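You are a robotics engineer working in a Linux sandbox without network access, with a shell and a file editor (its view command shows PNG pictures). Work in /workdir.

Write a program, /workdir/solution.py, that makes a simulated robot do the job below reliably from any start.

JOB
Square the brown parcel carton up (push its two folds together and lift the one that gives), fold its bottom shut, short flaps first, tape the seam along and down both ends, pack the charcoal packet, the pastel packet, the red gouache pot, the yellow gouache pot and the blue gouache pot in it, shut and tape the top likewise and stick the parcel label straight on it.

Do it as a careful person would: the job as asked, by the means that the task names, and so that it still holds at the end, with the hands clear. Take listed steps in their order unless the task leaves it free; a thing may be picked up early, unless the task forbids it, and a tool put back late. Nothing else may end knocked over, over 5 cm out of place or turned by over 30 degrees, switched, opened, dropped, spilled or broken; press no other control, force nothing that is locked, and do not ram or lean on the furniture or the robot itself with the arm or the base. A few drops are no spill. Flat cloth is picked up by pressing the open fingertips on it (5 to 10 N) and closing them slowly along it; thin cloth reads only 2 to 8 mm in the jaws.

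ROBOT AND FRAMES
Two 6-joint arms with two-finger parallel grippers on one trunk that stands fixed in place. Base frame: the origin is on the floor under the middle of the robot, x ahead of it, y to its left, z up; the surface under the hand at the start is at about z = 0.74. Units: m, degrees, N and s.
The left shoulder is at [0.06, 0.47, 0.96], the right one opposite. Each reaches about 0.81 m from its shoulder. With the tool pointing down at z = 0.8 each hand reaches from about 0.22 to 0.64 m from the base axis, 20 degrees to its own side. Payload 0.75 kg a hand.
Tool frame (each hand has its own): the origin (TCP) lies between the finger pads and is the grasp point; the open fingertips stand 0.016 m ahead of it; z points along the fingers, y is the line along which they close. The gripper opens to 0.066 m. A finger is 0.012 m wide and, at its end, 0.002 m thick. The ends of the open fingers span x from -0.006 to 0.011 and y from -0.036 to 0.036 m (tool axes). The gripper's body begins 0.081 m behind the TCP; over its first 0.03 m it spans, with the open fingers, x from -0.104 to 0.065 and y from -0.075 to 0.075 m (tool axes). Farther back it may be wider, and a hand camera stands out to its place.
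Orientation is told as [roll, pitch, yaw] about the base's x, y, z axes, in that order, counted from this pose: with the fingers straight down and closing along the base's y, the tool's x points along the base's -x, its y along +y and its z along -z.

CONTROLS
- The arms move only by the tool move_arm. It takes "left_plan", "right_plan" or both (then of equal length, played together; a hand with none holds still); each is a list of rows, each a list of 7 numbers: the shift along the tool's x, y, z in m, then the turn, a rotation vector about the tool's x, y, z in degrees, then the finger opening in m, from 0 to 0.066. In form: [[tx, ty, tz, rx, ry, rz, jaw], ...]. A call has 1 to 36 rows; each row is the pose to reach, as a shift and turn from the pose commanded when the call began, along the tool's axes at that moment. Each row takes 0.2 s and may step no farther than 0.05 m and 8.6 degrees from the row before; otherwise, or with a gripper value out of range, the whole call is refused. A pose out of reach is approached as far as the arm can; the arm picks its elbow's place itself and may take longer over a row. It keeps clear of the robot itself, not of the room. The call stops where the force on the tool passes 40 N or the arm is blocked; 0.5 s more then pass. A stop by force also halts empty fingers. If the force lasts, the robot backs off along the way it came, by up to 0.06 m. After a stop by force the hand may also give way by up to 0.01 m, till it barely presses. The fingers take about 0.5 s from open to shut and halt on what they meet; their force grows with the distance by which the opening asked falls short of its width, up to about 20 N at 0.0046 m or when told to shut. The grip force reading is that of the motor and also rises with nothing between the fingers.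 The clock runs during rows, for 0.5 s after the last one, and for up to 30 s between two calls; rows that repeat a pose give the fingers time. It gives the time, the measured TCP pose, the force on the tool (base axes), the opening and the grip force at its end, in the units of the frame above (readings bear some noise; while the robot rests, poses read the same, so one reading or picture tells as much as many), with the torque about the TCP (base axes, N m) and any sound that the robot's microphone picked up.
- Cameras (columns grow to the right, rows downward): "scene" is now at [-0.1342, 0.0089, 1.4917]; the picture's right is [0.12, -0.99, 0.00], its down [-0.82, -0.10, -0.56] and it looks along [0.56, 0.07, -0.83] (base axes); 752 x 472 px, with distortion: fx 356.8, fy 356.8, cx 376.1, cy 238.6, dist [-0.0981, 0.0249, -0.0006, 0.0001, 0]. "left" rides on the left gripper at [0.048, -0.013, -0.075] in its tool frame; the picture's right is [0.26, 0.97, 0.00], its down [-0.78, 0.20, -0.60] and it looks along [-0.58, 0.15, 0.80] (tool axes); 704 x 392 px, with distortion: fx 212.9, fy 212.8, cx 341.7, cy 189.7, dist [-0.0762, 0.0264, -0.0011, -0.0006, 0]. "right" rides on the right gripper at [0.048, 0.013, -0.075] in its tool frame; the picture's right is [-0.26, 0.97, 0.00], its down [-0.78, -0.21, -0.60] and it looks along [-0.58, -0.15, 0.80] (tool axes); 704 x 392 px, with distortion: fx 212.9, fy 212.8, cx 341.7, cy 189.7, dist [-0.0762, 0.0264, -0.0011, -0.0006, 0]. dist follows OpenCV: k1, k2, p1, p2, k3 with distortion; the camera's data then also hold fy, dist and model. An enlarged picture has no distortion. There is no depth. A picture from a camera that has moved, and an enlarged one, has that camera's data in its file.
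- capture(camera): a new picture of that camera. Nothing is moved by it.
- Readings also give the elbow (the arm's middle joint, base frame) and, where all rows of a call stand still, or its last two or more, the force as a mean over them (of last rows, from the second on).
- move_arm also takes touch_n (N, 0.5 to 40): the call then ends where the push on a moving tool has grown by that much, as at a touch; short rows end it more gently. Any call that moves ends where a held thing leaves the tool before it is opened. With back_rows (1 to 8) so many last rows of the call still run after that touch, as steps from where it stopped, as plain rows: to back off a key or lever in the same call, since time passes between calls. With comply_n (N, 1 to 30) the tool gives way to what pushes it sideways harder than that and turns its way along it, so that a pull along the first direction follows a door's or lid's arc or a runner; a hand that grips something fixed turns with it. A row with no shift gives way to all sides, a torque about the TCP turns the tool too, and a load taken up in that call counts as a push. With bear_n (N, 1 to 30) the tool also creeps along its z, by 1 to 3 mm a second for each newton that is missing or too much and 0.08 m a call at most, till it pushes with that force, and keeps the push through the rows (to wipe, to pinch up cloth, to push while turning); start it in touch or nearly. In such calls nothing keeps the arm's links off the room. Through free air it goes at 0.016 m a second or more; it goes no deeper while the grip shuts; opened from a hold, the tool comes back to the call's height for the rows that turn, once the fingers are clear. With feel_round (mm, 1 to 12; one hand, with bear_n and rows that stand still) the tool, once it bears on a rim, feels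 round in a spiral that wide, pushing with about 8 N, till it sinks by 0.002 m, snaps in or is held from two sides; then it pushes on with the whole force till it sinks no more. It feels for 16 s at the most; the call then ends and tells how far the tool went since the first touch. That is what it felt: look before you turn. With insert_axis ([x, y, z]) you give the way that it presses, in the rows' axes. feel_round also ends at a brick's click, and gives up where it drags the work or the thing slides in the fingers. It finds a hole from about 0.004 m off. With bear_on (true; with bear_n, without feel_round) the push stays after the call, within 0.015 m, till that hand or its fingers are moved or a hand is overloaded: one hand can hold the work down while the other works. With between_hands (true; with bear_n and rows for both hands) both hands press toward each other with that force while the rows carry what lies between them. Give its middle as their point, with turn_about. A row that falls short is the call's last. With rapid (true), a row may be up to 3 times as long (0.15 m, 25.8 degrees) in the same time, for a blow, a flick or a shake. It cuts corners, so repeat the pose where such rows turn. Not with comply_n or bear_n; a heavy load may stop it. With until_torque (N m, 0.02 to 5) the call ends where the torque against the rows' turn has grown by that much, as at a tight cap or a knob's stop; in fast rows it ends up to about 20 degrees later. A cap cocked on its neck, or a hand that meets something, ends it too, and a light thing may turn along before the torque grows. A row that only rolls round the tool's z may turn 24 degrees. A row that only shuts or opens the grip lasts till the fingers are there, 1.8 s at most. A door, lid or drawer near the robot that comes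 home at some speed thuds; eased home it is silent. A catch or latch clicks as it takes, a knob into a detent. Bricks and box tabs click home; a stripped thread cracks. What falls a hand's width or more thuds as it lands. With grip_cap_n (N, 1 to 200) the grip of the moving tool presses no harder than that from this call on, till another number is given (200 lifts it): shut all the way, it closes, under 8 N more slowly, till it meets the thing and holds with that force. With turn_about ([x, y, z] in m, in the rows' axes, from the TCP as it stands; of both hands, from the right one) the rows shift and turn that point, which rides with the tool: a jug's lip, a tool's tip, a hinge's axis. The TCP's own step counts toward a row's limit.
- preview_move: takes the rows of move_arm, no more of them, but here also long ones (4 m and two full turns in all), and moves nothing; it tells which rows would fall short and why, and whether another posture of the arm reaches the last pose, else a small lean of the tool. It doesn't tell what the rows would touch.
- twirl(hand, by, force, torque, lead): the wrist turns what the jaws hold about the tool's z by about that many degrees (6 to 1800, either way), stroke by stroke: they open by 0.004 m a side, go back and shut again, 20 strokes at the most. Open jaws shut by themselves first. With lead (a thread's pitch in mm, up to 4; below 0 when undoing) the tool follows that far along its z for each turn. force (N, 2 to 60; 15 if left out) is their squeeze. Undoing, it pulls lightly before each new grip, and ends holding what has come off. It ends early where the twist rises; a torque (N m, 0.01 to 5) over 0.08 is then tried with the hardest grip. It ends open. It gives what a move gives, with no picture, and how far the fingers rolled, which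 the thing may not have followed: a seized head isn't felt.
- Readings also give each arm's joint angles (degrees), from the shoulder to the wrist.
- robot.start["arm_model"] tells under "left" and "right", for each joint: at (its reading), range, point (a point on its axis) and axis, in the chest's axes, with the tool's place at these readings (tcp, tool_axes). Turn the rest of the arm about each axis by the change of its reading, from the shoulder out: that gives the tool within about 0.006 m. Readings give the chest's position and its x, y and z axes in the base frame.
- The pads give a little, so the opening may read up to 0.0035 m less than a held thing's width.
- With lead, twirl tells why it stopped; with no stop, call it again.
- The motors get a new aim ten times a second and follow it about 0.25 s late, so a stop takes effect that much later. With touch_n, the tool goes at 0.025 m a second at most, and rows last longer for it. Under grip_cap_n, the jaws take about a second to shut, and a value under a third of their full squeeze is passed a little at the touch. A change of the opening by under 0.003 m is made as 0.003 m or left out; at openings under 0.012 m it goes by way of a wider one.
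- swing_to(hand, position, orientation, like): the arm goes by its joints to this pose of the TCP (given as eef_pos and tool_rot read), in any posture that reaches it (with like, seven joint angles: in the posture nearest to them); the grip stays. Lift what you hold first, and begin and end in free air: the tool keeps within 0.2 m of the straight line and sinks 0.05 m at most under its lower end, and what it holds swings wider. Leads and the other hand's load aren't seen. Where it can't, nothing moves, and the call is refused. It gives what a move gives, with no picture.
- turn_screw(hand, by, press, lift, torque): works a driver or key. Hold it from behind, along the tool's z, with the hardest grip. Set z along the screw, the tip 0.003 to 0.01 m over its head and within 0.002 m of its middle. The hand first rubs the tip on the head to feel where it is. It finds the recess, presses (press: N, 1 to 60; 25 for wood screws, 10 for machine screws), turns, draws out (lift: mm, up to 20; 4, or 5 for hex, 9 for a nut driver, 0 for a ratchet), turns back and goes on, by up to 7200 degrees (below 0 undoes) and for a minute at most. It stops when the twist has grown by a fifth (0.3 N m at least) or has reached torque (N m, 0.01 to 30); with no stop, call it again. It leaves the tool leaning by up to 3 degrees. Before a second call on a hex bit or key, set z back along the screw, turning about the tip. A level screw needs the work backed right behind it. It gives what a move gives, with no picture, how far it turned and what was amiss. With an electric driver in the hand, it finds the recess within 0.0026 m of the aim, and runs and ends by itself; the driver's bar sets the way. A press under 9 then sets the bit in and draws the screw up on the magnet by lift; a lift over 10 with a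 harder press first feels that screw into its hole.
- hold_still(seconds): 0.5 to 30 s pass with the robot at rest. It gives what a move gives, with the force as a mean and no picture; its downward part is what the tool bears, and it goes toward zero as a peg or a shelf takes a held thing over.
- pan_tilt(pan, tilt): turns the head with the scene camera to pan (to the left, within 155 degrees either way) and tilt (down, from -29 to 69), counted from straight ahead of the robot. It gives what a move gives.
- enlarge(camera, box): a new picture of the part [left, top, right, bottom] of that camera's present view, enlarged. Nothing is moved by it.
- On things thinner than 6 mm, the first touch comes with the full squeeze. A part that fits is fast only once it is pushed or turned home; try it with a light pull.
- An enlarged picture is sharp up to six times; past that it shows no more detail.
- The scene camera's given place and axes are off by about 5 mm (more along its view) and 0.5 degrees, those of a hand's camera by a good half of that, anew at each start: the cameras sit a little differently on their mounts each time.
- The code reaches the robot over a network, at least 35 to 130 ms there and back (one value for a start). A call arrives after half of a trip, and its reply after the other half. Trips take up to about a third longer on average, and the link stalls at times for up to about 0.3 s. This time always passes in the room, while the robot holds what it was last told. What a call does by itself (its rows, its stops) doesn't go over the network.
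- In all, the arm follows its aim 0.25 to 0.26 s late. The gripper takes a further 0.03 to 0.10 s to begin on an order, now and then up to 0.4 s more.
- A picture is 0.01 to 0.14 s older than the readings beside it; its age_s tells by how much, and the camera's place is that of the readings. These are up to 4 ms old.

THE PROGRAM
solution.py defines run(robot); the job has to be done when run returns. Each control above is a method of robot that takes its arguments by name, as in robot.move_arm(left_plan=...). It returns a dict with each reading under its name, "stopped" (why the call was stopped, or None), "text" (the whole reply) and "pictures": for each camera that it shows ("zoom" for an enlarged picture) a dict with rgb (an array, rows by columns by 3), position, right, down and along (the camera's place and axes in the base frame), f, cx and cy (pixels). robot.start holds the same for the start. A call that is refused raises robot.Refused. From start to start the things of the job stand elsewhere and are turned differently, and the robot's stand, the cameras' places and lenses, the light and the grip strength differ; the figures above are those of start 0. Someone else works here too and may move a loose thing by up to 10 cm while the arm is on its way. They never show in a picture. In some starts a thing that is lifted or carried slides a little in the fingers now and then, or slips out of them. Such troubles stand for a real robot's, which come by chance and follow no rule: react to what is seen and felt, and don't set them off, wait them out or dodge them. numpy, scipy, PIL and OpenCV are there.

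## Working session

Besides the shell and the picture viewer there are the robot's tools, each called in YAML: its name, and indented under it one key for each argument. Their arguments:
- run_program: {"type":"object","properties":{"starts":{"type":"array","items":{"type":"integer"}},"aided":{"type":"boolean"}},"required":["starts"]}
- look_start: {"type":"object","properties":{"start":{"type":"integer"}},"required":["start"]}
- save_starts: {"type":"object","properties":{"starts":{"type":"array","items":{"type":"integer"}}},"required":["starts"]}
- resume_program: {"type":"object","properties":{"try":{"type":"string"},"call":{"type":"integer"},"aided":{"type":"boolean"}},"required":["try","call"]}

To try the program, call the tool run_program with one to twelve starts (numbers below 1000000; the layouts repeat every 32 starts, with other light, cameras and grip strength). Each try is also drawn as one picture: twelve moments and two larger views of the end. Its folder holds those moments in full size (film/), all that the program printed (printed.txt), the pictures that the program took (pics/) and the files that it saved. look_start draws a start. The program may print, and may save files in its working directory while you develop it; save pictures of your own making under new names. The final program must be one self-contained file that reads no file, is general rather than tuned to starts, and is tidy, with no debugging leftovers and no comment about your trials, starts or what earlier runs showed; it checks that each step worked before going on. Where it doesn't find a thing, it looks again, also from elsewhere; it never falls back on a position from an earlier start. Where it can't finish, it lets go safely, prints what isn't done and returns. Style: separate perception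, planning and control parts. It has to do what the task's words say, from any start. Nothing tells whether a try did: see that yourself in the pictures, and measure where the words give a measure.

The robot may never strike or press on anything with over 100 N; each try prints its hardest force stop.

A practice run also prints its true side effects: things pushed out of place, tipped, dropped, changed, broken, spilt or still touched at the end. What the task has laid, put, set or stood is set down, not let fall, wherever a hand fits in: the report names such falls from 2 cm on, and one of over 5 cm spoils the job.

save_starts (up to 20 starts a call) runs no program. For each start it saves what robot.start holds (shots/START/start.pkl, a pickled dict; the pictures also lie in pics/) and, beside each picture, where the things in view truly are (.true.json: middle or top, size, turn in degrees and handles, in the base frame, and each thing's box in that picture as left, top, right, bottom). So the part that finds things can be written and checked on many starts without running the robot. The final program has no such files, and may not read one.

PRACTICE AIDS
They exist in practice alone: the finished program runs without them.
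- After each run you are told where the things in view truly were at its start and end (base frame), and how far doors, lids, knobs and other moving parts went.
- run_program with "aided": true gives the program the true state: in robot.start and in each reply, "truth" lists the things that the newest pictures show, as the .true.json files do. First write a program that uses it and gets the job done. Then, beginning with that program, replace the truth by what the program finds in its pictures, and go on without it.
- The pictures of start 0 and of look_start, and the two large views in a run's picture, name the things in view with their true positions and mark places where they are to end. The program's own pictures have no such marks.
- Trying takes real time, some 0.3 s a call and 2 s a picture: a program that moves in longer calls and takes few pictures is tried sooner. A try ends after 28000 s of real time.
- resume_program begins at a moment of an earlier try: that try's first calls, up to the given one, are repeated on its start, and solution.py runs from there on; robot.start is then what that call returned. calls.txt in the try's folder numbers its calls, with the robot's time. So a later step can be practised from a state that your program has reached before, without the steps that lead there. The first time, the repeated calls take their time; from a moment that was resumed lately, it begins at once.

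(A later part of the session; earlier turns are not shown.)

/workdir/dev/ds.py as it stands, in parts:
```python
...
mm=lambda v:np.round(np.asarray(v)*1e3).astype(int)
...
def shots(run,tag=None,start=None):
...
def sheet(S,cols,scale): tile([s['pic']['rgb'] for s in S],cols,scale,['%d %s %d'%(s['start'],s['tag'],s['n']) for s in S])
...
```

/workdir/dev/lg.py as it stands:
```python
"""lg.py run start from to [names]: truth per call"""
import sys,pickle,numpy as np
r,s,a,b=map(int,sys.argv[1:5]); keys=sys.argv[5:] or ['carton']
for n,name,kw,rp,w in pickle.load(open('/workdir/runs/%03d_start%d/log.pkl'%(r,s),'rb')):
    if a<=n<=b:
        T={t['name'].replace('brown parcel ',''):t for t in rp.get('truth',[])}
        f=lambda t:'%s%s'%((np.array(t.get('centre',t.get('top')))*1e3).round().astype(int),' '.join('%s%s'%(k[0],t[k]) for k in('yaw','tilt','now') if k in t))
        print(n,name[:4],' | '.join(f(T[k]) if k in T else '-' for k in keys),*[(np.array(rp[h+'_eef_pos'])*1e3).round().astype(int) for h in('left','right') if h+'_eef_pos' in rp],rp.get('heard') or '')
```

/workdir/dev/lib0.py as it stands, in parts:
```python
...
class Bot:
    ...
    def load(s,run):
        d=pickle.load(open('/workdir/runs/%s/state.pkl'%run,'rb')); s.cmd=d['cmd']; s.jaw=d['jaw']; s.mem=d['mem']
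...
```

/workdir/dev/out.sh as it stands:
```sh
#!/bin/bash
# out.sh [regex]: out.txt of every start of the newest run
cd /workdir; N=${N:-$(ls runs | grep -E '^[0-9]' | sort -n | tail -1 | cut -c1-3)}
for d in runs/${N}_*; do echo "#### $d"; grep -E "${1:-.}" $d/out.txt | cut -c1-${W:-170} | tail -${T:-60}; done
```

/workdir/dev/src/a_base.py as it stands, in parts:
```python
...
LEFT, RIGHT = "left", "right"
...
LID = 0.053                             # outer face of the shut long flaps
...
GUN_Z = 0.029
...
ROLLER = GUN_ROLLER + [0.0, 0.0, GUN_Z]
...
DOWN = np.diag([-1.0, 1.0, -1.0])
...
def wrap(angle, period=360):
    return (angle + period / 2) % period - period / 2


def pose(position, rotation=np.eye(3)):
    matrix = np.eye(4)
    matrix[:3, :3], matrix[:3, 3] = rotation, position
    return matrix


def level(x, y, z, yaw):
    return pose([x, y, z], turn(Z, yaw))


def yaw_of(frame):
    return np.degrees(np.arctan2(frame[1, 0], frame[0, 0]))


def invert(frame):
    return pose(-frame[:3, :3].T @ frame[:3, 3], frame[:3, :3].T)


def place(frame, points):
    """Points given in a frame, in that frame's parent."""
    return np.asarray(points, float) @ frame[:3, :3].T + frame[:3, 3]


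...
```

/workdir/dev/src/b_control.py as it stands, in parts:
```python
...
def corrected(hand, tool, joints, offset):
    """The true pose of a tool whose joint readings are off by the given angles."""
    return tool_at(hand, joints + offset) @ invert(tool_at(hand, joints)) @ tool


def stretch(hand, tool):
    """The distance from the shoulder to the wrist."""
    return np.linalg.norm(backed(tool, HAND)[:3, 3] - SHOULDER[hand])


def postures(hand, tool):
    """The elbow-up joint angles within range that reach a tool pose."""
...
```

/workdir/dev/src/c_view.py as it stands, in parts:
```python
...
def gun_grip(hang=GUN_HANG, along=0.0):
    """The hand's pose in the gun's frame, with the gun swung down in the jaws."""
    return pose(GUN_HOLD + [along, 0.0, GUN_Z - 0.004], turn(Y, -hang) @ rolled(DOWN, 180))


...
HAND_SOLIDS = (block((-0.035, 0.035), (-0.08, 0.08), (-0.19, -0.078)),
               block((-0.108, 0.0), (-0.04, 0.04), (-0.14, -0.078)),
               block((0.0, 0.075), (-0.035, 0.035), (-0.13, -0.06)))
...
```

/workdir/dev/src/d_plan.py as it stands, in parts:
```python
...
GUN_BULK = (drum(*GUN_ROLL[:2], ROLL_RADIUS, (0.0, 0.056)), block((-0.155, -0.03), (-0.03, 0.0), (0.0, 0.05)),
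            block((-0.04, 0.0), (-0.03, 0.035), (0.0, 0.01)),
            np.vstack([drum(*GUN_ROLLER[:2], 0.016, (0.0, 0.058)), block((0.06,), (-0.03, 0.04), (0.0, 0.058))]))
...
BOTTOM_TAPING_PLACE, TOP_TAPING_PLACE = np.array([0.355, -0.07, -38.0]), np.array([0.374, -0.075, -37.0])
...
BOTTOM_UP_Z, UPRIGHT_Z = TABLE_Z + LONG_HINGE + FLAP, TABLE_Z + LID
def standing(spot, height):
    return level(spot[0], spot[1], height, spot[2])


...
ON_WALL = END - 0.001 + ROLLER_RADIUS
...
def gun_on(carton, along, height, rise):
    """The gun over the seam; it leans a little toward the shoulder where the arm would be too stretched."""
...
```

```bash
cd /workdir; cat dev/drift.py | head -20; python3 dev/drift.py 59 | cut -c1-400 | head -24; cat > /tmp/q.py <<'E'
import pickle,glob,numpy as np
np.set_printoptions(precision=3,suppress=True,linewidth=200)
for s,a in ((0,309),(6,698),(6,711)):
    L=pickle.load(open(f'runs/059_start{s}/log.pkl','rb'))
    for n,name,kw,r,w in L:
        if a-1<=n<=a+2 and 'left_eef_pos' in r: print(s,n,name,r['left_eef_pos'],np.round(r['left_joint angles']),w['left'][:3,3])
E
python3 /tmp/q.py
```

```text
"""lag of each hand whenever it has just parked"""
import sys,pickle,re,numpy as np
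sys.path.insert(0,'/workdir/dev'); from ds import *
r=int(sys.argv[1])
for d in folders(r):
  rows=pickle.load(open(d+'/log.pkl','rb')); o=[l for l in open(d+'/out.txt') if l.startswith('cal')]
  for h in HANDS:
    off=np.array([float(x) for x in re.findall(r'\[([^\]]*)\]',o[0])[2+(h=='right')].split()]) if o else np.zeros(6); out=[]; last=np.zeros(3)
    for i,(n,name,kw,rp,w) in enumerate(rows[:-1]):
        if h+'_eef_pos' not in rp or n<43: continue
        M=corrected(h,pose(rp[h+'_eef_pos'],Rotation.from_euler('xyz',rp[h+'_tool_rot'],degrees=True).as_matrix()@DOWN),np.delete(rp[h+'_joint angles'],2),off); W=rows[i+1][4][h]
        q=nearest_posture(h,W,np.delete(rp[h+'_joint angles'],2))
        if q is not None and abs(q[:3]-PARK_JOINTS[:3]).max()<3:
            e=M[:3,3]-W[:3,3]
            if np.linalg.norm(e-last)>.008: out.append('%d:%s'%(n,','.join(map(str,mm(e))))); last=e
    print(d[-6:],h,' '.join(out))
start0 left 147:-26,303,11 158:-2,0,1 311:-16,11,-17 323:-23,6,-23 327:-38,-163,125 338:-15,17,-16 343:15,304,-211 354:-15,5,-22 409:-25,7,-23 462:-17,4,-20 475:-17,55,-33 486:-18,7,-24
start0 right 149:-19,-294,94 159:-1,-1,1 345:17,-328,-171 355:1,1,1 379:-4,-6,1 477:-29,-31,-21 487:4,-3,2 578:-1,3,-5
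start1 left 100:-23,306,18 111:0,-2,2 217:-10,9,-19 233:-37,-169,145 245:-9,13,-15 250:30,308,-207 261:-10,5,-21 333:-16,9,-27 365:0,1,6 381:2,48,-8 392:-2,-1,5
start1 right 102:22,-266,91 112:2,2,1 235:0,177,151 246:3,1,-1 252:14,-339,-162 262:2,2,-2 383:-24,-31,-25 393:6,0,-1
start2 left 134:-19,303,16 145:0,0,1 384:-1,7,6
start2 right 136:29,-263,92 146:3,3,2 254:-3,-1,9 312:-3,-6,16 381:-2,-3,6
start6 left 104:-20,301,11 115:1,-1,1 377:-13,7,-17 390:-13,1,-23 594:-12,6,-15 622:-12,14,-15 626:30,342,-178 637:-10,2,-20 702:-15,10,-14 726:-14,7,-1 777:-11,54,-10 788:-13,6,2
start6 right 106:29,-264,95 116:0,1,2 611:1,177,151 622:3,1,0 628:11,-266,-215 638:3,3,1 779:-25,-29,-23 789:5,1,2 813:-1,-1,7
start7 left 98:-11,305,25 109:1,-1,1 418:-26,-182,166 429:2,1,0 434:32,285,-192 445:1,0,2 563:-2,47,-14 574:0,1,2
start7 right 100:34,-241,74 110:2,2,4 436:25,-365,-105 446:-1,1,2 565:-26,-32,-22 575:1,1,1
0 308 move_arm [0.3751, -0.0176, 0.9504] [ 50.  24.   0.  90.  42.  30. -57.] [ 0.361 -0.017  0.93 ]
0 309 move_arm [0.3762, -0.0169, 0.9506] [ 50.  24.   0.  90.  41.  30. -55.] [ 0.361 -0.017  0.93 ]
0 310 move_arm [0.3557, 0.0151, 1.03] [ 50.  12.   0.  93.  35.  37. -48.] [ 0.361 -0.017  0.93 ]
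0 311 move_arm [0.4334, 0.4117, 1.1294] [ -3. -26.   0. 119.  38.  41. -51.] [0.357 0.01  1.029]
6 697 move_arm [0.231, 0.2756, 0.8251] [ 61.  -5.   0. 155. -62.  19. 110.] [0.239 0.299 0.985]
6 698 move_arm [0.2468, 0.2817, 0.8] [ 59.   4.   0. 155. -90.  18. 140.] [0.239 0.298 0.84 ]
6 699 move_arm [0.2467, 0.2818, 0.7988] [ 58.   4.   0. 155. -89.  18. 140.] [0.239 0.298 0.79 ]
6 700 move_arm [0.2465, 0.2808, 0.7992] [ 59.   4.   0. 155. -90.  18. 140.] [0.239 0.298 0.79 ]
6 710 move_arm [0.2287, 0.2704, 0.8236] [ 62.  -4.   0. 154. -62.  19. 111.] [0.237 0.292 0.974]
6 711 move_arm [0.2399, 0.2766, 0.7977] [ 60.   4.   0. 154. -84.  17. 136.] [0.237 0.292 0.829]
6 712 move_arm [0.2396, 0.277, 0.7965] [ 60.   4.   0. 154. -85.  17. 136.] [0.237 0.292 0.779]
6 713 move_arm [0.4264, 0.0326, 0.8556] [ 55.  36.   0.  80. -21.  43.  62.] [0.237 0.292 0.779]
```

```bash
cd /workdir; for s in 2; do awk '/== s4/,0' runs/059_start$s/out.txt | cut -c1-150 | head -75; done
```

```text
== s4 @147 t=365.1
   seen Carton [353   0] -89 [2. 2.] 1.0 0.95 | true [348  -5 876] y-90
   seen Carton [354  -1] -90 [3. 3.] 1.0 0.96 | true [348  -5 876] y-90
[153] short l p[348 100 896] e[ -4 -10   5] w40 | r p[350 -99 896] e[-4 10  5] w40
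   T bb=0 lb=157 lt=0 rb=157 rt=0
   T bb=0 fb=0 lb=95 lt=0 rb=95
   seen Carton [349   1] -89 [-2.  3.] 1.0 0.96 | true [342  -4 876] y-89
   seen Carton [349   1] -89 [-4.  3.] 0.9 0.97 | true [342  -4 876] y-89
164 carry 0 gap -9 give 11 hold z -24 rest 15 wallz 876 F 29 -26
165 carry 4 gap -6 give 8 hold z -24 rest 13 wallz 876 F 20 -15
   seen Carton [359 -76] -37 [-3.  3.] 0.99 0.92 | true in [350 -82 921] y-39.0
   seen Carton [358 -77] -37 [-3.  3.] 0.99 0.93 | true [351 -82 876] y-39
[178] long l p[367 -22 946] e[ 6 -1 13] w53 | r p[ 358 -115  947] e[-1  7 14] w39
   T bb=89 bt=0 fb=90 lb=95 rb=95
[181] astride l p[321 -37 946] e[10  0 15] w53 | r p[ 446 -401 1141] e[-1  3  2] w39
   T bb=90 bt=0 fb=90 lb=95 lt=0 rb=95
   seen Carton [362 -80] -23 [90. 90.] 0.86 0.97 | true in [359 -87 921] y-25.0
[189] lifted r p[ 295 -323  955] e[0 0 2] w22 q[  32  -11  123    0   68 -147]
   gun 50.0 -4 0.91 0.81 roller err [3 1 8]
  [193] STOP stopped in row 13 (right hand): the force on the tool passed its limit
205 109 9 120 > 124 12 15 117 e 4 16 b 353 -88 -25 depth 29 rips 2
212 12 17 97 > 24 7 23 94 e 0 13 b 353 -88 -25 depth -5 rips 0
0.04 0.03 0.02 0.01 0.01 9.00 9.00 0.00 0.01 0.01 
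todo [1, 2, 3]
   gun 50.0 -3 0.9 0.81 roller err [5 5 8]
222 2 15 97 > 14 8 21 94 e 1 14 b 353 -88 -25 depth -3 rips 0
0.05 0.03 0.01 0.01 0.02 9.00 9.00 0.01 0.01 0.01 
todo [1, 2, 3]
   gun 50.0 -3 0.9 0.8 roller err [4 4 6]
232 20 16 97 > 29 7 23 95 e 0 14 b 354 -88 -25 depth -4 rips 0
0.04 0.03 0.03 0.02 0.01 9.00 9.00 0.02 0.01 0.00 
todo [1, 2, 3]
   gun 50.0 -3 0.9 0.82 roller err [4 3 7]
242 -3 17 97 > 3 5 25 95 e -2 14 b 354 -88 -25 depth -5 rips 0
0.03 0.02 0.03 0.02 0.03 9.00 9.00 0.01 0.01 0.00 
todo [1, 2, 3]
  !! TROUBLE 246 the tape does not take
[251] flat r p[ 298 -302  769] e[ 7  5 10] w22
red tape gun [ 343 -290  769] y-1.0 t0
   seen Carton [356 -71] -26 [49. 57.] 0.99 0.94 | true in [345 -73 921] y-28.0
   seen Carton [356 -71] -25 [52. 58.] 0.99 0.95 | true in [345 -73 921] y-28.0
   seen Carton [355 -71] -26 [60. 57.] 0.93 0.95 | true [348 -74 876] y-28
265 carry 0 gap -9 give 10 hold z 39 rest 5 wallz 875 F 17 7
266 carry 4 gap -7 give 8 hold z 40 rest 5 wallz 876 F -7 5
   seen Carton [352 -87] -43 [60. 53.] 0.99 0.96 | true in [347 -91 921] y-44.0
   seen Carton [353 -87] -43 [60. 54.] 0.98 0.96 | true [347 -90 876] y-44
278 carry 0 gap -9 give 9 hold z -6 rest 12 wallz 877 F 26 -3
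279 carry 4 gap -8 give 8 hold z -5 rest 11 wallz 876 F -8 -15
   seen Carton [362 -79] -36 [58. 55.] 0.99 0.94 | true in [355 -82 921] y-38.0
   seen Carton [364 -79] -35 [61. 57.] 0.99 0.94 | true [356 -82 876] y-38
[292] long l p[371 -27 963] e[ 8 -4 30] w51 | r p[ 367 -120  954] e[ 3  4 21] w39
   T bb=75 fb=84 ft=0 lb=95 rb=94
[295] astride l p[324 -42 959] e[11 -1 28] w51 | r p[ 438 -400 1152] e[-7 -1 14] w39
   T bb=75 fb=80 lb=95 lt=0 rb=94
  !! TROUBLE 295 the long flaps do not shut
   seen Carton [360 -78] -34 [49. 57.] 0.99 0.95 | true in [356 -84 921] y-36.0
   seen Carton [360 -78] -35 [51. 58.] 0.99 0.95 | true in [356 -84 921] y-36.0
   seen Carton [360 -78] -35 [51. 58.] 0.99 0.95 | true [354 -82 876] y-36
[307] long l p[369 -27 963] e[ 9 -4 30] w51 | r p[ 366 -119  953] e[ 3  3 20] w39
   T bb=76 fb=84 ft=1 lb=94 rb=94
[310] astride l p[324 -40 958] e[13  1 27] w51 | r p[ 438 -401 1154] e[-4 -4 17] w39
   T bb=75 fb=80 lb=94 lt=0 rb=94
   seen Carton [367 -83] -33 [90. 90.] 0.88 0.98 | true in [362 -90 921] y-35.0
[318] lifted r p[ 289 -338  963] e[ 2  0 10] w22 q[  30  -16  126    0   67 -151]
   gun 57.0 6 0.89 0.8 roller err [ 2  1 12]
332 113 8 119 > 128 6 12 116 e 9 13 b 359 -92 -35 depth 25 rips 2
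339 12 16 97 > 20 6 29 95 e -1 18 b 358 -91 -35 depth -4 rips 0
0.02 0.02 0.01 0.01 0.03 9.00 9.00 0.03 0.01 0.01 
todo [1, 2, 3]
   gun 57.0 7 0.89 0.77 roller err [5 5 9]
349 2 16 97 > 12 6 27 94 e 1 18 b 358 -91 -35 depth -4 rips 0
0.02 0.02 0.01 0.01 0.03 9.00 9.00 0.01 0.01 0.01 
todo [1, 2, 3]
   gun 57.0 6 0.89 0.77 roller err [ 4  4 11]
359 20 16 97 > 29 7 28 94 e -1 17 b 358 -91 -35 depth -4 rips 0
```

```bash
cd /workdir; python3 dev/lg.py 59 2 175 195 "carton inside" | cut -c1-110 | grep -v enla; cat > /tmp/q.py <<'E'
import pickle,glob,numpy as np
L=pickle.load(open(f'runs/059_start2/log.pkl','rb'))
for n,name,kw,r,w in L:
    if 191<=n<=196 and 'left_eef_pos' in r: print(n,np.round(r['right_joint angles']),r['right_wrist_force'],r.get('stopped'))
E
python3 /tmp/q.py; N=059 T=100 dev/out.sh 'seen Carton.*90. 90.|\] long|STOP' | cut -c1-100
```

```text
175 move [350 -82 921]y-39.0 [ 446   36 1080] [ 265 -185 1071] 
177 move [360 -86 921]y-25.0 [367 -24 966] [ 353 -121  953] 
178 move [360 -85 921]y-25.0 [365 -24 948] [ 356 -120  946] 
179 move [360 -85 921]y-25.0 [321 -37 947] [ 356 -120  945] 
180 move [359 -87 921]y-25.0 [319 -38 947] [ 358 -130 1002] 
181 move [359 -87 921]y-25.0 [319 -39 947] [ 441 -404 1136] 
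183 move [359 -87 921]y-25.0 [318 -39 947] [ 440 -404 1136] 
184 move [359 -87 921]y-25.0 [318 -39 947] [ 291 -314  866] 
186 move [359 -88 921]y-25.0 [318 -39 947] [ 291 -315  767] 
187 move [359 -88 921]y-25.0 [318 -39 947] [ 290 -316  765] 
188 move [358 -88 921]y-25.0 [318 -39 947] [ 288 -330  955] 
189 move [358 -88 921]y-25.0 [318 -39 947] [ 289 -330  956] 
190 move [358 -88 921]y-25.0 [318 -40 947] [ 523 -293 1122] 
192 move [358 -88 921]y-25.0 [318 -40 947] [ 576 -213 1154] 
193 move [358 -88 921]y-25.0 [318 -40 948] [ 606 -221 1014] 
194 move [358 -88 921]y-25.0 [318 -40 948] [ 585 -213 1063] 
195 move [358 -88 921]y-25.0 [318 -40 949] [ 584 -212 1066] 
192 [ 11.  37.   0.  31.  50.  90. -44.] [-15.4, -3.8, -10.7] None
193 [  8.  49.   0.  38.  56.  88. -52.] [-19.1, -1.6, -8.4] stopped in row 13 (right hand): the force on the tool passed its limit at 40 N (the readings are from after the stop); the commanded pose is now the measured one
194 [ 10.  39.   0.  48.  57.  84. -55.] [20.3, 3.2, -0.5] None
195 [ 10.  39.   0.  48.  58.  85. -55.] [-0.6, 0.3, -2.9] None
196 [ 10.  39.   0.  48.  58.  85. -54.] [-16.6, -2.4, -7.4] None
#### runs/059_start0
[191] long l p[366 -24 947] e[ 7  0 14] w52 | r p[ 359 -120  948] e[ 0  5 15] w40
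   seen Carton [357 -88] -24 [90. 90.] 0.87 0.97 | true in [355 -92 921] y-25.0
   seen Carton [346 -94] -17 [90. 90.] 0.98 0.85 | true in [337 -94 921] y-17.0
   seen Carton [348 -93] -16 [90. 90.] 0.84 0.85 | true in [337 -94 921] y-17.0
   seen Carton [402  28] -88 [90. 90.] 1.0 0.83 | true [402  25 876] y-87
   seen Carton [403  28] -87 [90. 90.] 1.0 0.83 | true [402  25 876] y-87
[495] long l p[387 -35 865] e[ 8 -6 15] w52 | r p[ 378 -126  868] e[ 1  4 18] w41
   seen Carton [379 -87] -35 [90. 90.] 0.83 0.94 | true in [375 -90 751] y-35.0
#### runs/059_start1
[144] long l p[367 -23 948] e[ 6  0 15] w52 | r p[ 360 -119  947] e[ 0  4 15] w39
   seen Carton [361 -88] -29 [90. 90.] 0.87 0.97 | true in [361 -91 921] y-31.0
   seen Carton [348 -82] -26 [90. 90.] 0.99 0.91 | true in [350 -83 921] y-27.0
   seen Carton [348 -81] -25 [90. 90.] 0.9 0.9 | true in [350 -83 921] y-27.0
   seen Carton [405  29] -91 [90. 90.] 1.0 0.87 | true [406  28 876] y-91
   seen Carton [405  29] -91 [90. 90.] 1.0 0.87 | true [406  28 876] y-91
  [362] STOP stopped in row 2 (left hand): the held thing left the tool; the comman
[401] long l p[389 -34 883] e[11 -5 33] w52 | r p[ 381 -124  863] e[ 2  5 13] w42
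   seen Carton [395 -71] -34 [90. 90.] 0.75 0.93 | true in [393 -73 748] y-34.0
#### runs/059_start2
[178] long l p[367 -22 946] e[ 6 -1 13] w53 | r p[ 358 -115  947] e[-1  7 14] w39
   seen Carton [362 -80] -23 [90. 90.] 0.86 0.97 | true in [359 -87 921] y-25.0
  [193] STOP stopped in row 13 (right hand): the force on the tool passed its limit
[292] long l p[371 -27 963] e[ 8 -4 30] w51 | r p[ 367 -120  954] e[ 3  4 21] w39
[307] long l p[369 -27 963] e[ 9 -4 30] w51 | r p[ 366 -119  953] e[ 3  3 20] w39
   seen Carton [367 -83] -33 [90. 90.] 0.88 0.98 | true in [362 -90 921] y-35.0
[406] long l p[373 -27 963] e[ 7 -3 30] w51 | r p[ 369 -120  954] e[ 5  4 21] w40
   seen Carton [368 -83] -36 [90. 90.] 0.89 0.98 | true in [362 -90 921] y-38.0
#### runs/059_start6
[148] long l p[365 -30 947] e[ 6 -1 14] w52 | r p[ 361 -125  947] e[ 1  5 14] w42
   seen Carton [358 -93] -30 [90. 90.] 0.9 0.98 | true in [ 360 -100  921] y-31.0
[399] long l p[365 -20 946] e[ 2 -2 13] w52 | r p[ 362 -115  947] e[ 4  3 14] w39
   seen Carton [360 -74] -40 [90. 90.] 0.9 0.96 | true [359 -78 876] y-41
   seen Carton [355 -91] -41 [90. 90.] 0.99 0.88 | true in [356 -97 921] y-43.0
   seen Carton [355 -90] -42 [90. 90.] 0.95 0.9 | true [354 -95 876] y-43
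   seen Carton [407  27] -91 [90. 90.] 1.0 0.87 | true [410  22 876] y-92
   seen Carton [407  28] -91 [90. 90.] 1.0 0.87 | true [410  22 876] y-92
[797] long l p[375 -36 879] e[ 0 -5 29] w52 | r p[ 380 -133  851] e[ 2 -1  1] w39
#### runs/059_start7
[142] long l p[366 -27 946] e[ 7 -2 13] w51 | r p[ 359 -120  946] e[ 0  5 13] w39
   seen Carton [354 -92] -28 [90. 90.] 0.87 0.98 | true in [357 -94 921] y-28.0
[329] long l p[361 -21 945] e[ 3 -2 12] w51 | r p[ 361 -116  948] e[ 2  4 15] w39
   seen Carton [344 -87] -35 [90. 90.] 0.89 0.91 | true in [339 -84 921] y-36.0
   seen Carton [325 -84] -31 [90. 90.] 0.96 0.88 | true in [323 -80 921] y-31.0
   seen Carton [325 -84] -31 [90. 90.] 0.89 0.83 | true [326 -81 876] y-31
   seen Carton [405  28] -89 [90. 90.] 1.0 0.85 | true [408  28 876] y-89
   seen Carton [405  28] -89 [90. 90.] 1.0 0.85 | true [408  28 876] y-89
[583] long l p[386 -26 864] e[ 6 -2 14] w51 | r p[ 375 -118  867] e[-2  7 17] w40
   seen Carton [379 -79] -37 [90. 90.] 0.84 0.95 | true in [379 -78 751] y-37.0
```

```bash
cd /workdir; cat dev/ds.py | head -54 | cut -c1-170 | grep -E "^def |^\"\"\""; cat > /tmp/q.py <<'E'
import sys; sys.path.insert(0,'/workdir/dev')
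from ds import *
S=shots(59,None,2)
print([(s['n'],s['tag']) for s in S if 245<s['n']<345])
L=pickle.load(open('runs/059_start2/log.pkl','rb'))
for n,name,kw,r,w in L:
    if n in (178,246,256,292,295): print(n,{''.join(x[0] for x in t['name'].split()[3:]):t['now'] for t in r.get('truth',[]) if 'now' in t})
E
python3 /tmp/q.py
```

```text
def folders(run): return sorted(glob.glob('/workdir/runs/%03d_*'%run),key=lambda d:int(d.split('start')[-1]))
def shots(run,tag=None,start=None):
def tile(ims,cols,scale=1,labels=None,out='/workdir/dev/a.png'):
def sheet(S,cols,scale): tile([s['pic']['rgb'] for s in S],cols,scale,['%d %s %d'%(s['start'],s['tag'],s['n']) for s in S])
def proj(c,P):
def onz(c,uv,z):
def cuboid(t):
def nudged(c,v):
def truecam(S):
def hue(st,run):
def draw(im,v,solids,c=(0,255,255)):
[(246, 'bare_spots'), (258, 'carton'), (259, 'carton'), (263, 'carton'), (272, 'carton'), (276, 'carton'), (285, 'carton'), (286, 'spot'), (290, 'carton'), (299, 'carton'), (300, 'carton'), (301, 'spot'), (305, 'carton'), (311, 'carton'), (314, 'spot'), (320, 'held_gun'), (343, 'bare_spots'), (344, 'held_gun')]
178 {'fbf': 90.4, 'bbf': 89.9, 'rbf': 95.6, 'bw': 87.8, 'lbf': 95.3, 'rw': 92.2, 'lw': 92.2, 'btf': 0.9}
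246 {'lbf': 95.2, 'bbf': 82.1, 'fbf': 85.9, 'lw': 91.1, 'bw': 88.9, 'rbf': 95.6, 'ltf': 0.0}
256 {'bbf': 53.5, 'lbf': 95.2, 'fbf': 53.5, 'lw': 88.0, 'bw': 92.0, 'rbf': 95.5, 'rw': 88.0, 'ltf': 0.0}
292 {'fbf': 84.5, 'bbf': 75.8, 'rbf': 94.9, 'lbf': 95.0, 'bw': 87.9, 'rw': 92.1, 'lw': 92.1, 'ftf': 0.6}
295 {'lbf': 95.0, 'bbf': 75.9, 'fbf': 80.1, 'lw': 92.1, 'bw': 87.9, 'rbf': 94.9, 'ltf': -0.0, 'rw': 92.1}
```

```bash
cd /workdir; cat > /tmp/q.py <<'E'
import sys; sys.path.insert(0,'/workdir/dev')
from ds import *
S=[s for s in shots(59,None,2) if s['n'] in (246,259,299,311)]
sheet(S,2,0.75)
E
python3 /tmp/q.py
```

```text
(no output)
```

View /workdir/dev/a.png

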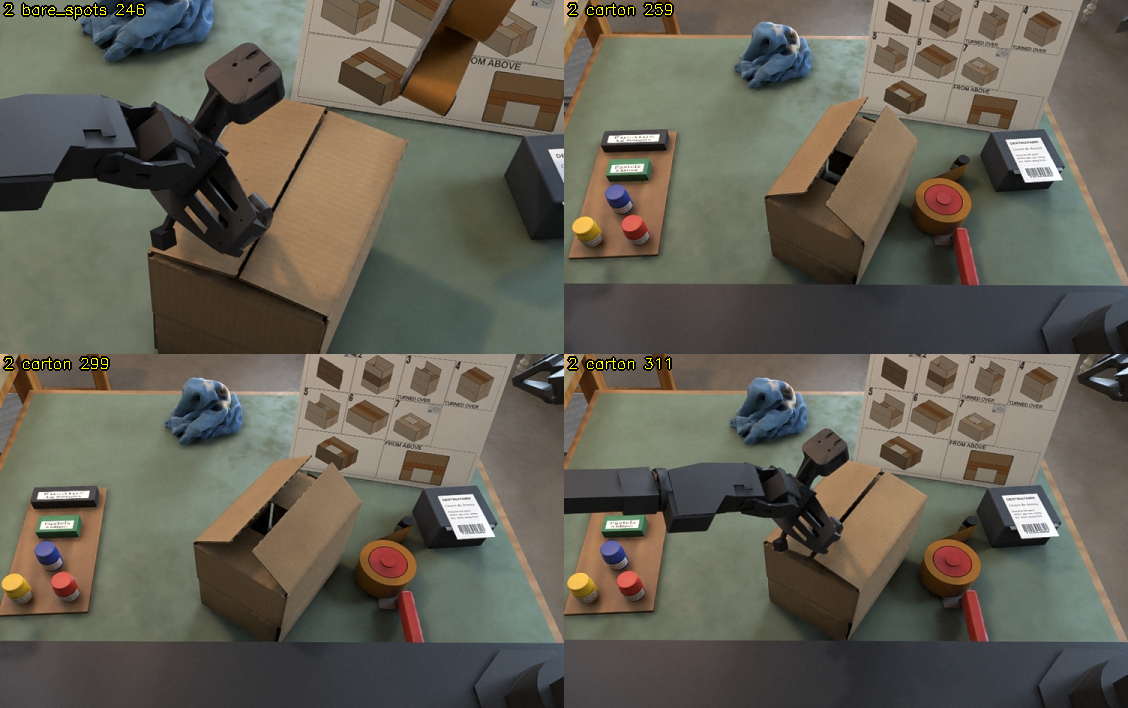

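```bash
cd /workdir; cat > /tmp/q.py <<'E'
import pickle,numpy as np
L=pickle.load(open('runs/059_start2/log.pkl','rb'))
for n,name,kw,r,w in L:
    if 190<=n<=215 and name=='move_arm':
        T={''.join(x[0] for x in t['name'].split()[3:]):t['now'] for t in r.get('truth',[]) if 'now' in t}
        print(n,T.get('bbf'),T.get('fbf'),round(r['left_eef_pos'][2]*1e3),(np.array(r['right_eef_pos'])*1e3).round(),np.round(r['right_wrist_force']),r.get('heard') or '')
print([t['name'] for t in L[250][3]['truth']])
E
python3 /tmp/q.py; ls runs/059_start2; grep -v "^ *$" runs/059_start2/printed.txt | head -5 | cut -c1-300
```

```text
190 90.4 90.4 947 [ 523. -293. 1122.] [18.  1.  1.] 
192 90.4 90.4 947 [ 576. -213. 1154.] [-15.  -4. -11.] 
193 90.2 90.2 948 [ 606. -221. 1014.] [-19.  -2.  -8.] 
194 89.2 89.6 948 [ 585. -213. 1063.] [20.  3. -0.] 
195 88.7 89.4 949 [ 584. -212. 1066.] [-1.  0. -3.] 
196 88.4 89.2 949 [ 581. -211. 1066.] [-17.  -2.  -7.] 
197 88.1 89.0 950 [ 580. -210. 1065.] [-22.  -3.  -9.] 
198 87.8 88.9 950 [ 580. -210. 1064.] [-20.  -3. -10.] 
199 87.6 88.7 950 [ 580. -210. 1065.] [-10.  -2.  -6.] 
200 87.4 88.6 950 [ 579. -211. 1066.] [-10.  -3.  -6.] 
201 87.2 88.5 950 [ 579. -211. 1066.] [-6. -2. -4.] 
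202 87.1 88.4 950 [ 579. -211. 1066.] [-2. -2. -2.] rip
203 86.9 88.3 950 [ 579. -211. 1064.] [-18.  -5.  -9.] 
204 86.7 88.2 951 [ 578. -211. 1083.] [-18.  -5. -12.] rip
205 86.2 88.1 951 [ 568. -205. 1106.] [ 1.  0. -9.] 
206 85.8 87.8 951 [ 550. -201. 1149.] [18.  3.  0.] 
207 85.6 87.7 951 [ 519. -170. 1168.] [15.  4.  2.] 
208 85.4 87.7 951 [ 509. -166. 1175.] [ 4.  2. -6.] 
209 85.3 87.6 952 [ 515. -158. 1154.] [-17.  -7. -14.] 
210 85.2 87.5 952 [ 515. -156. 1153.] [-5. -2. -4.] 
211 85.0 87.4 952 [ 488. -136. 1149.] [19.  8.  5.] 
212 84.7 87.2 952 [ 425. -110. 1146.] [16.  9.  5.] snap
213 84.6 87.2 952 [ 422. -110. 1163.] [-12.  -9. -13.] 
214 84.5 87.1 952 [ 519. -174. 1173.] [-18.  -6. -16.] 
215 84.3 87.0 952 [ 520. -296. 1143.] [18.  1.  2.] 
['brown parcel carton', 'charcoal packet', 'brown parcel carton inside', 'pastel packet', 'red gouache pot', 'yellow gouache pot', 'blue gouache pot', 'parcel label', 'brown parcel carton left bottom flap', 'brown parcel carton back bottom flap', 'red tape gun', 'brown parcel carton front bottom flap', 'brown parcel carton left wall', 'brown parcel carton back wall', 'brown parcel carton right bottom flap', 'brown parcel carton front top flap']
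calls.txt
film
film.png
log.pkl
out.txt
pics
printed.txt
shots.pkl
snap.pkl
solution.py
```

```bash
cd /workdir; for s in 7 6; do echo "### $s"; awk '/== s4/,/== s5/' runs/059_start$s/out.txt | grep -E "rips|todo|TROUBLE|STOP|gun [0-9]|^0\.|^9\." | cut -c1-100 | head -34; done
```

```text
### 7
   gun 45.0 -2 0.93 0.85 roller err [ 4  6 -8]
175 86 17 125 > 139 8 -21 115 e 21 -15 b 342 -92 -28 depth 50 rips 2
190 12 -11 97 > 144 7 -29 75 e 49 -9 b 327 -93 -33 depth 23 rips 2
201 -120 11 85 > -104 7 15 90 e -2 13 b 323 -95 -35 depth 1 rips 5
210 -133 -41 47 > -137 -26 -59 56 e -18 -2 b 327 -95 -34 depth 2 rips 1
0.13 0.02 0.02 0.27 0.30 0.31 0.35 0.33 0.28 0.05 
todo [1]
   gun 38.0 -16 0.93 0.81 roller err [ -5 -14   1]
229 2 -13 97 > 6 17 11 103 e -5 16 b 327 -95 -34 depth 25 rips 0
0.12 0.02 0.02 0.28 0.29 0.30 0.34 0.33 0.26 0.04 
todo [1, 3]
   gun 38.0 -15 0.93 0.83 roller err [ -4 -13   3]
248 20 -13 97 > 22 17 11 103 e -6 17 b 327 -95 -34 depth 25 rips 0
259 -129 -31 46 > -133 -18 -45 53 e -14 -9 b 327 -95 -34 depth 6 rips 2
0.12 0.02 0.02 0.28 0.29 0.30 0.34 0.32 0.27 0.04 
todo [1, 3]
   gun 34.0 -15 0.94 0.81 roller err [-2 -8  6]
284 -3 -43 97 > 149 -11 -45 70 e 51 -7 b 322 -96 -37 depth 55 rips 1
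292 -132 -56 47 > -141 -38 -66 54 e -22 1 b 327 -95 -35 depth 3 rips 2
0.06 0.01 0.03 0.27 0.30 0.29 0.33 0.33 0.26 0.04 
todo [1, 3]
  !! TROUBLE 296 the tape does not take
   gun 49.0 -2 0.93 0.83 roller err [ 5  7 -2]
353 114 7 119 > 141 3 -9 116 e 13 -8 b 336 -85 -36 depth 21 rips 2
362 12 12 97 > 22 4 15 97 e -1 8 b 336 -85 -36 depth 0 rips 3
375 -120 1 85 > -106 5 14 87 e 1 15 b 326 -93 -34 depth 11 rips 4
387 -122 -35 44 > -135 0 -54 52 e -14 -9 b 327 -93 -34 depth 13 rips 2
0.09 0.08 0.21 0.26 0.36 0.32 0.35 0.32 0.26 0.32 
todo []
### 6
   gun 50.0 0 0.98 0.81 roller err [3 5 8]
183 81 19 126 > 134 2 -24 112 e 17 -10 b 353 -103 -33 depth 56 rips 1
196 12 -3 97 > 3 -3 11 101 e -3 17 b 353 -103 -33 depth 15 rips 4
210 -120 1 85 > -115 -6 12 87 e 3 18 b 355 -103 -33 depth 11 rips 3
235 -82 -15 35 > -154 -46 -60 56 e -14 -10 b 366 -104 -30 depth 53 rips 0
0.21 0.10 0.11 0.25 0.45 0.39 0.38 0.27 0.01 0.01 
todo [0, 3]
   gun 45.0 -15 0.99 0.77 roller err [ -4 -10  12]
261 82 18 126 > 135 -16 -24 111 e 16 -11 b 362 -105 -31 depth 56 rips 0
286 -83 -26 36 > -152 -51 -66 54 e -12 -5 b 361 -105 -31 depth 52 rips 0
0.21 0.09 0.11 0.24 0.42 0.39 0.39 0.27 0.01 0.01 
todo [0, 3]
   gun 43.0 -27 0.97 0.74 roller err [ -4 -11  11]
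307 98 13 123 > 136 -15 -16 113 e 16 -9 b 361 -105 -31 depth 40 rips 2
332 -79 -6 35 > -149 -58 -53 53 e -11 -11 b 361 -105 -31 depth 56 rips 0
0.20 0.10 0.07 0.25 0.43 0.40 0.39 0.32 0.00 0.01 
todo [3]
   gun 35.0 17 0.97 0.66 roller err [ 51 -11   4]
362 -78 -29 34 > -168 -107 -78 59 e -12 -2 b 380 -107 -22 depth 57 rips 0
0.19 0.09 0.07 0.15 0.17 0.32 0.31 0.23 0.01 0.01 
todo [3]
  !! TROUBLE 366 the tape does not take
   gun 50.0 0 0.97 0.77 roller err [3 7 9]
434 79 20 127 > 135 -4 -26 111 e 18 -11 b 358 -83 -41 depth 59 rips 0
444 12 9 97 > 15 -5 11 97 e 1 9 b 357 -83 -41 depth 3 rips 4
458 -120 1 85 > -111 -6 12 87 e 3 18 b 356 -78 -41 depth 11 rips 4
483 -86 -17 36 > -155 -50 -55 55 e -8 -8 b 368 -88 -38 depth 49 rips 0
0.15 0.11 0.06 0.12 0.43 0.34 0.31 0.28 0.03 0.02 
todo [0, 3]
   gun 46.0 -11 0.97 0.77 roller err [ 1 -1  8]
511 79 19 127 > 134 6 -19 113 e 14 -10 b 347 -90 -46 depth 59 rips 2
536 -83 -26 36 > -155 -51 -64 55 e -11 -4 b 355 -97 -43 depth 52 rips 0
0.06 0.06 0.06 0.13 0.44 0.33 0.31 0.29 0.04 0.01 
todo [3]
```

```bash
cd /workdir; cat dev/rep.py; sed -n 1,12p dev/ds.py | cut -c1-200
```

```text
"""rep.py run start from to: true roller per call"""
from ds import *
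r,s,a,b=map(int,sys.argv[1:5]); C=None
for n,name,kw,rp,w in pickle.load(open('/workdir/runs/%03d_start%d/log.pkl'%(r,s),'rb')):
    T={t['name'].replace('brown parcel ',''):t for t in rp.get('truth',[])}
    if 'carton inside' in T: t=T['carton inside']; C=level(*t['top'][:2],.876 if t['top'][2]>.88 else .793,wrap(t['yaw']+45,180)-45)
    if a<=n<=b and name=='move_arm' and 'red tape gun' in T:
        t=T['red tape gun']; like=w[RIGHT]@invert(gun_grip()); c=np.array(t['centre']); R=Rotation.align_vectors([np.array(t['handles'][0])-c,like[:3,1]],[[-.094,-.0165,0],Y],weights=[np.inf,1])[0].as_matrix()
        L=invert(C)@pose(c-GUN_Z*R[:,2],R); W=invert(C)@like
        print(n,mm(place(W,ROLLER)-LID*Z),'>',mm(place(L,ROLLER)-LID*Z),round(np.degrees(np.arctan2(-L[2,0],L[0,0]))),'box',mm(C[:2,3]),round(yaw_of(C)),[round(T[k]['now']) for k in('carton front bottom flap','carton back bottom flap') if k in T],rp.get('heard') or '')
import sys,glob,pickle,cv2,numpy as np,os
sys.dont_write_bytecode=True
for f in sorted(glob.glob('/workdir/dev/src/*.py')): exec(compile(open(f).read(),f,'exec'))
np.set_printoptions(precision=3,suppress=True,linewidth=200)
mm=lambda v:np.round(np.asarray(v)*1e3).astype(int)
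def folders(run): return sorted(glob.glob('/workdir/runs/%03d_*'%run),key=lambda d:int(d.split('start')[-1]))
def shots(run,tag=None,start=None):
    out=[]
    for d in folders(run):
        st=int(d.split('start')[-1])
        if start is not None and st not in np.atleast_1d(start) or not os.path.exists(d+'/shots.pkl'): continue
        for s in pickle.load(open(d+'/shots.pkl','rb')):
```

```bash
cd /workdir; cat > dev/rep.py <<'E'
"""rep.py run start from to: wanted / hand-measured / true roller per call (carton frame, height over lid)"""
from ds import *
import re
r,s,a,b=map(int,sys.argv[1:5]); C=None
d='/workdir/runs/%03d_start%d/'%(r,s); rows=pickle.load(open(d+'log.pkl','rb'))
o=[l for f in [d+'out.txt']+sorted(glob.glob('/workdir/runs/*_start%d/out.txt'%s))[::-1] for l in open(f) if l.startswith('cal')]
off=np.array([float(x) for x in re.findall(r'\[([^\]]*)\]',o[0])[3].split()])
for i,(n,name,kw,rp,w) in enumerate(rows[:-1]):
    T={t['name'].replace('brown parcel ',''):t for t in rp.get('truth',[])}
    if 'carton inside' in T: t=T['carton inside']; C=level(*t['top'][:2],.876 if t['top'][2]>.88 else .793,wrap(t['yaw']+45,180)-45)
    if a<=n<=b and name=='move_arm' and 'red tape gun' in T:
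        M=corrected(RIGHT,pose(rp['right_eef_pos'],Rotation.from_euler('xyz',rp['right_tool_rot'],degrees=True).as_matrix()@DOWN),np.delete(rp['right_joint angles'],2),off)
        t=T['red tape gun']; like=M@invert(gun_grip()); c=np.array(t['centre']); R=Rotation.align_vectors([np.array(t['handles'][0])-c,like[:3,1]],[[-.094,-.0165,0],Y],weights=[np.inf,1])[0].as_matrix()
        L=invert(C)@pose(c-GUN_Z*R[:,2],R); W=invert(C)@rows[i+1][4][RIGHT]@invert(gun_grip()); H=invert(C)@like
        ri=lambda L:round(np.degrees(np.arctan2(-L[2,0],L[0,0])))
        print(n,*mm(place(W,ROLLER)-LID*Z),ri(W),'|',*mm(place(H,ROLLER)-LID*Z),ri(H),'|',*mm(place(L,ROLLER)-LID*Z),ri(L),'b',*mm(C[:2,3]),round(yaw_of(C)),rp.get('heard') or '')
E
cd dev; python3 rep.py 59 6 160 184; echo;  python3 rep.py 59 6 211 236 | awk 'NR<8||NR%2==0'
```

```text
160 147 -91 20 105 | 148 -93 17 105 | 152 -101 12 104 b 359 -101 -31 
162 160 10 45 105 | 160 8 44 105 | 164 0 39 105 b 359 -101 -31 
163 142 10 -44 114 | 142 10 -48 115 | 147 2 -52 114 b 359 -101 -31 
164 137 10 -42 116 | 139 9 -46 115 | 144 2 -50 115 b 359 -101 -31 
165 133 10 -40 116 | 133 8 -42 116 | 137 1 -47 116 b 359 -101 -31 
166 128 10 -39 118 | 129 9 -39 117 | 132 2 -43 117 b 359 -101 -31 
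167 123 9 -37 119 | 129 8 -41 117 | 133 0 -46 117 b 359 -101 -31 
168 120 9 -36 119 | 126 7 -41 118 | 133 -2 -48 117 b 359 -101 -31 
169 117 11 -35 120 | 124 9 -40 119 | 134 1 -50 116 b 359 -101 -32 
170 114 11 -34 121 | 121 8 -41 120 | 134 2 -53 115 b 359 -101 -32 
171 111 11 -33 121 | 120 7 -42 120 | 132 1 -53 116 b 359 -101 -32 
172 108 11 -32 122 | 116 5 -40 121 | 134 -4 -57 115 b 359 -101 -32 
173 105 11 -31 123 | 115 6 -39 121 | 132 -1 -56 115 b 359 -101 -32 
174 102 11 -30 123 | 112 6 -39 122 | 133 1 -57 115 b 359 -101 -32 
175 99 11 -29 124 | 112 6 -38 122 | 133 0 -58 115 b 359 -101 -32 
176 97 13 -28 125 | 111 8 -36 123 | 134 1 -57 115 b 357 -102 -32 
177 94 12 -27 125 | 107 7 -38 124 | 133 1 -61 115 b 357 -102 -32 
178 92 13 -26 126 | 107 7 -37 124 | 134 0 -62 114 b 356 -102 -32 
179 89 14 -25 127 | 104 10 -36 125 | 133 1 -64 114 b 355 -103 -32 
180 87 16 -23 127 | 103 10 -36 125 | 134 1 -65 114 b 354 -103 -33 
181 85 17 -22 128 | 99 11 -37 126 | 135 0 -69 114 b 353 -103 -33 
182 82 16 -1 128 | 98 12 -12 126 | 134 0 -44 114 b 353 -103 -33 
183 80 16 19 127 | 97 13 8 125 | 134 3 -24 112 b 353 -103 -33 
184 79 16 50 122 | 81 17 47 122 | 84 1 38 121 b 353 -103 -33 rip

211 -138 4 30 80 | -139 4 29 81 | -133 -14 23 81 b 355 -103 -33 
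212 -168 2 45 55 | -170 3 42 56 | -160 -15 38 56 b 355 -103 -33 
213 -150 3 -20 37 | -151 3 -25 37 | -140 -14 -29 37 b 355 -103 -33 
214 -145 4 -18 36 | -148 3 -24 37 | -137 -15 -27 37 b 355 -103 -33 
215 -142 4 -16 35 | -143 2 -20 36 | -138 -17 -29 38 b 355 -103 -33 
216 -138 4 -14 34 | -140 2 -19 35 | -138 -16 -32 39 b 355 -103 -33 
217 -134 4 -12 33 | -138 3 -18 34 | -138 -16 -32 39 b 355 -103 -33 
218 -131 4 -10 32 | -134 3 -16 33 | -139 -20 -35 40 b 355 -103 -33 
220 -124 5 -7 31 | -130 3 -15 32 | -140 -26 -37 41 b 355 -103 -33 
222 -118 5 -4 30 | -125 4 -13 31 | -141 -32 -41 41 b 355 -103 -33 
224 -112 5 -1 28 | -122 5 -9 30 | -143 -35 -41 42 b 355 -103 -33 
226 -107 5 2 27 | -118 6 -6 29 | -145 -42 -43 43 b 356 -103 -33 
228 -103 6 5 25 | -116 6 -6 28 | -146 -44 -45 43 b 359 -103 -32 
230 -100 6 8 24 | -114 5 -5 27 | -148 -45 -47 43 b 362 -103 -31 
232 -96 7 11 23 | -113 7 -2 26 | -147 -43 -46 42 b 364 -103 -30 
234 -93 6 -16 22 | -110 10 -20 25 | -149 -45 -68 43 b 365 -103 -30 
236 -177 7 35 60 | -178 7 32 60 | -190 -21 17 67 b 366 -104 -30 
```

```bash
cd /workdir/dev; cat > /tmp/q.py <<'E'
import sys; sys.path.insert(0,'/workdir/dev')
from ds import *
def solids(G):
    T=G@gun_grip(); return np.vstack([place(G,np.vstack(GUN_BULK))]), place(T,np.vstack(HAND_SOLIDS))
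for nm,C in (('bot',standing(BOTTOM_TAPING_PLACE,BOTTOM_UP_Z)),('top',standing(TOP_TAPING_PLACE,UPRIGHT_Z))):
  for al,rs in ((ON_WALL,(117,130,140,150,160)),(-ON_WALL,(34,25,15,5,-5))):
    for r in rs:
        G=gun_on(C,al,-.04,r); T=G@gun_grip(); g,h=solids(G); P=postures(RIGHT,T); a=np.vstack([g,h])
        near=a[a[:,0]<.2]
        print(nm,r,'str %.3f'%stretch(RIGHT,T),[p.round().astype(int).tolist() for p in P],'maxx',mm(a[a[:,0].argmax()]),'deck z',mm(near[:,2].min()) if len(near) else '-','minx',mm(a[a[:,0].argmin()]))
E
python3 /tmp/q.py; python3 - <<'E'
import json,glob
j=json.load(open(sorted(glob.glob('/workdir/shots/0/pics/*scene*true.json'))[0])); print([t['name'] for t in (j if isinstance(j,list) else j['things'])])
E
```

```text
bot 117 str 0.536 [[13, 27, 67, 46, 71, -39], [13, 27, 67, -134, -71, 141]] maxx [ 655 -250 1141] deck z - minx [ 431 -166  888]
bot 130 str 0.556 [[8, 38, 58, 54, 80, -37], [8, 38, 58, -126, -80, 143]] maxx [ 695 -282 1086] deck z - minx [ 431 -166  888]
bot 140 str 0.570 [[5, 46, 51, 61, 86, -35], [5, 46, 51, -119, -86, 145]] maxx [ 723 -354 1068] deck z - minx [ 431 -166  890]
bot 150 str 0.574 [[2, 54, 49, 70, 90, -38], [2, 54, 49, -110, -90, 142]] maxx [ 738 -378 1008] deck z - minx [ 431 -166  887]
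bot 160 str 0.584 [[0, 65, 42, 81, 96, -40], [0, 65, 42, -99, -96, 140]] maxx [ 749 -389  944] deck z - minx [ 431 -166  886]
bot 34 str 0.574 [[100, 45, 49, -66, 90, 30], [100, 45, 49, 114, -90, -150]] maxx [279  26 889] deck z 942 minx [ -66   75 1021]
bot 25 str 0.574 [[104, 52, 49, -77, 95, 36], [104, 52, 49, 103, -95, -144]] maxx [279  26 891] deck z 928 minx [-86 145 985]
bot 15 str 0.592 [[105, 64, 36, -85, 100, 30], [105, 64, 36, 95, -100, -150]] maxx [279  27 891] deck z 890 minx [-92 160 920]
bot 5 str 0.613 [] maxx [279  26 894] deck z 843 minx [ -96  138 1014]
bot -5 str 0.631 [] maxx [279  26 892] deck z 789 minx [-104  160  953]
top 117 str 0.530 [[12, 35, 69, 49, 65, -48], [12, 35, 69, -131, -65, 132]] maxx [ 677 -250 1058] deck z - minx [ 452 -170  805]
top 130 str 0.560 [[7, 48, 56, 56, 77, -45], [7, 48, 56, -124, -77, 135]] maxx [ 718 -331 1040] deck z - minx [ 452 -170  805]
top 140 str 0.574 [[4, 57, 49, 64, 83, -45], [4, 57, 49, -116, -83, 135]] maxx [ 740 -362  985] deck z - minx [ 452 -170  805]
top 150 str 0.588 [[1, 69, 39, 75, 91, -48], [1, 69, 39, -105, -91, 132]] maxx [ 753 -388  923] deck z - minx [ 452 -170  804]
top 160 str 0.617 [] maxx [ 773 -387  861] deck z - minx [ 452 -170  803]
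top 34 str 0.552 [[98, 47, 60, -66, 82, 39], [98, 47, 60, 114, -82, -141]] maxx [296  20 805] deck z 863 minx [-46  67 945]
top 25 str 0.571 [[100, 57, 51, -71, 89, 35], [100, 57, 51, 109, -89, -145]] maxx [296  20 807] deck z 850 minx [-61 146 917]
top 15 str 0.578 [[104, 67, 46, -83, 97, 43], [104, 67, 46, 97, -97, -137]] maxx [296  20 808] deck z 807 minx [-77 147 837]
top 5 str 0.606 [] maxx [296  20 811] deck z 760 minx [-80 125 931]
top -5 str 0.632 [] maxx [296  20 809] deck z 706 minx [-89 147 870]
['brown parcel carton', 'charcoal packet', 'brown parcel carton inside', 'pastel packet', 'red gouache pot', 'yellow gouache pot', 'blue gouache pot', 'parcel label', 'brown parcel carton back wall', 'brown parcel carton back top flap', 'brown parcel carton left wall', 'brown parcel carton back bottom flap', 'brown parcel carton front top flap', 'brown parcel carton left top flap', 'brown parcel carton front bottom flap', 'brown parcel carton left bottom flap']
```

```bash
cd /workdir; cat > /tmp/q.py <<'E'
import pickle,re,numpy as np
for s in (0,1,2,6,7):
    L={n:r for n,name,kw,r,w in pickle.load(open(f'runs/059_start{s}/log.pkl','rb'))}
    O=open(f'runs/059_start{s}/out.txt').read()
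    print('##',s,'grip',[L[int(n)]['right_grip_force'] for n in re.findall(r'\[(\d+)\] lifted',O)])
    far=[];near=[]
    for l in O.splitlines():
        m=re.match(r'(\d+) (-?\d+) (-?\d+) (\d+) > (-?\d+) (-?\d+) (-?\d+) (\d+).*depth (-?\d+) rips (\d+)',l)
        if m:
            v=list(map(int,m.groups()))
            if v[3]>110: far.append('%d:d%d r%d y%d'%(v[0],v[8],v[9],v[5]))
            elif v[3]<60: near.append('%d:d%d r%d y%d'%(v[0],v[8],v[9],v[5]))
    print(' far ',' | '.join(far)); print(' near',' | '.join(near))
E
python3 /tmp/q.py
```

```text
## 0 grip [19.7, 19.6]
 far  225:d59 r3 y8 | 525:d42 r2 y-5
 near 264:d45 r0 y-32 | 296:d28 r2 y-5 | 566:d30 r1 y-29
## 1 grip [31.9, 32.1]
 far  167:d19 r1 y4 | 426:d23 r2 y-2
 near 202:d11 r2 y-2 | 463:d6 r2 y-8
## 2 grip [32.3, 32.2, 32.6]
 far  205:d29 r2 y12 | 332:d25 r2 y6 | 432:d28 r2 y3
 near 
## 6 grip [19.4, 19.8]
 far  183:d56 r1 y2 | 261:d56 r0 y-16 | 307:d40 r2 y-15 | 434:d59 r0 y-4 | 511:d59 r2 y6
 near 235:d53 r0 y-46 | 286:d52 r0 y-51 | 332:d56 r0 y-58 | 362:d57 r0 y-107 | 483:d49 r0 y-50 | 536:d52 r0 y-51 | 560:d48 r1 y-38 | 579:d27 r2 y-18
## 7 grip [32.4, 32.0, 31.9]
 far  175:d50 r2 y8 | 353:d21 r2 y3 | 607:d21 r1 y3
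 near 210:d2 r1 y-26 | 259:d6 r2 y-18 | 292:d3 r2 y-38 | 387:d13 r2 y0 | 656:d54 r0 y-58 | 684:d58 r0 y-80 | 704:d25 r2 y-6
```

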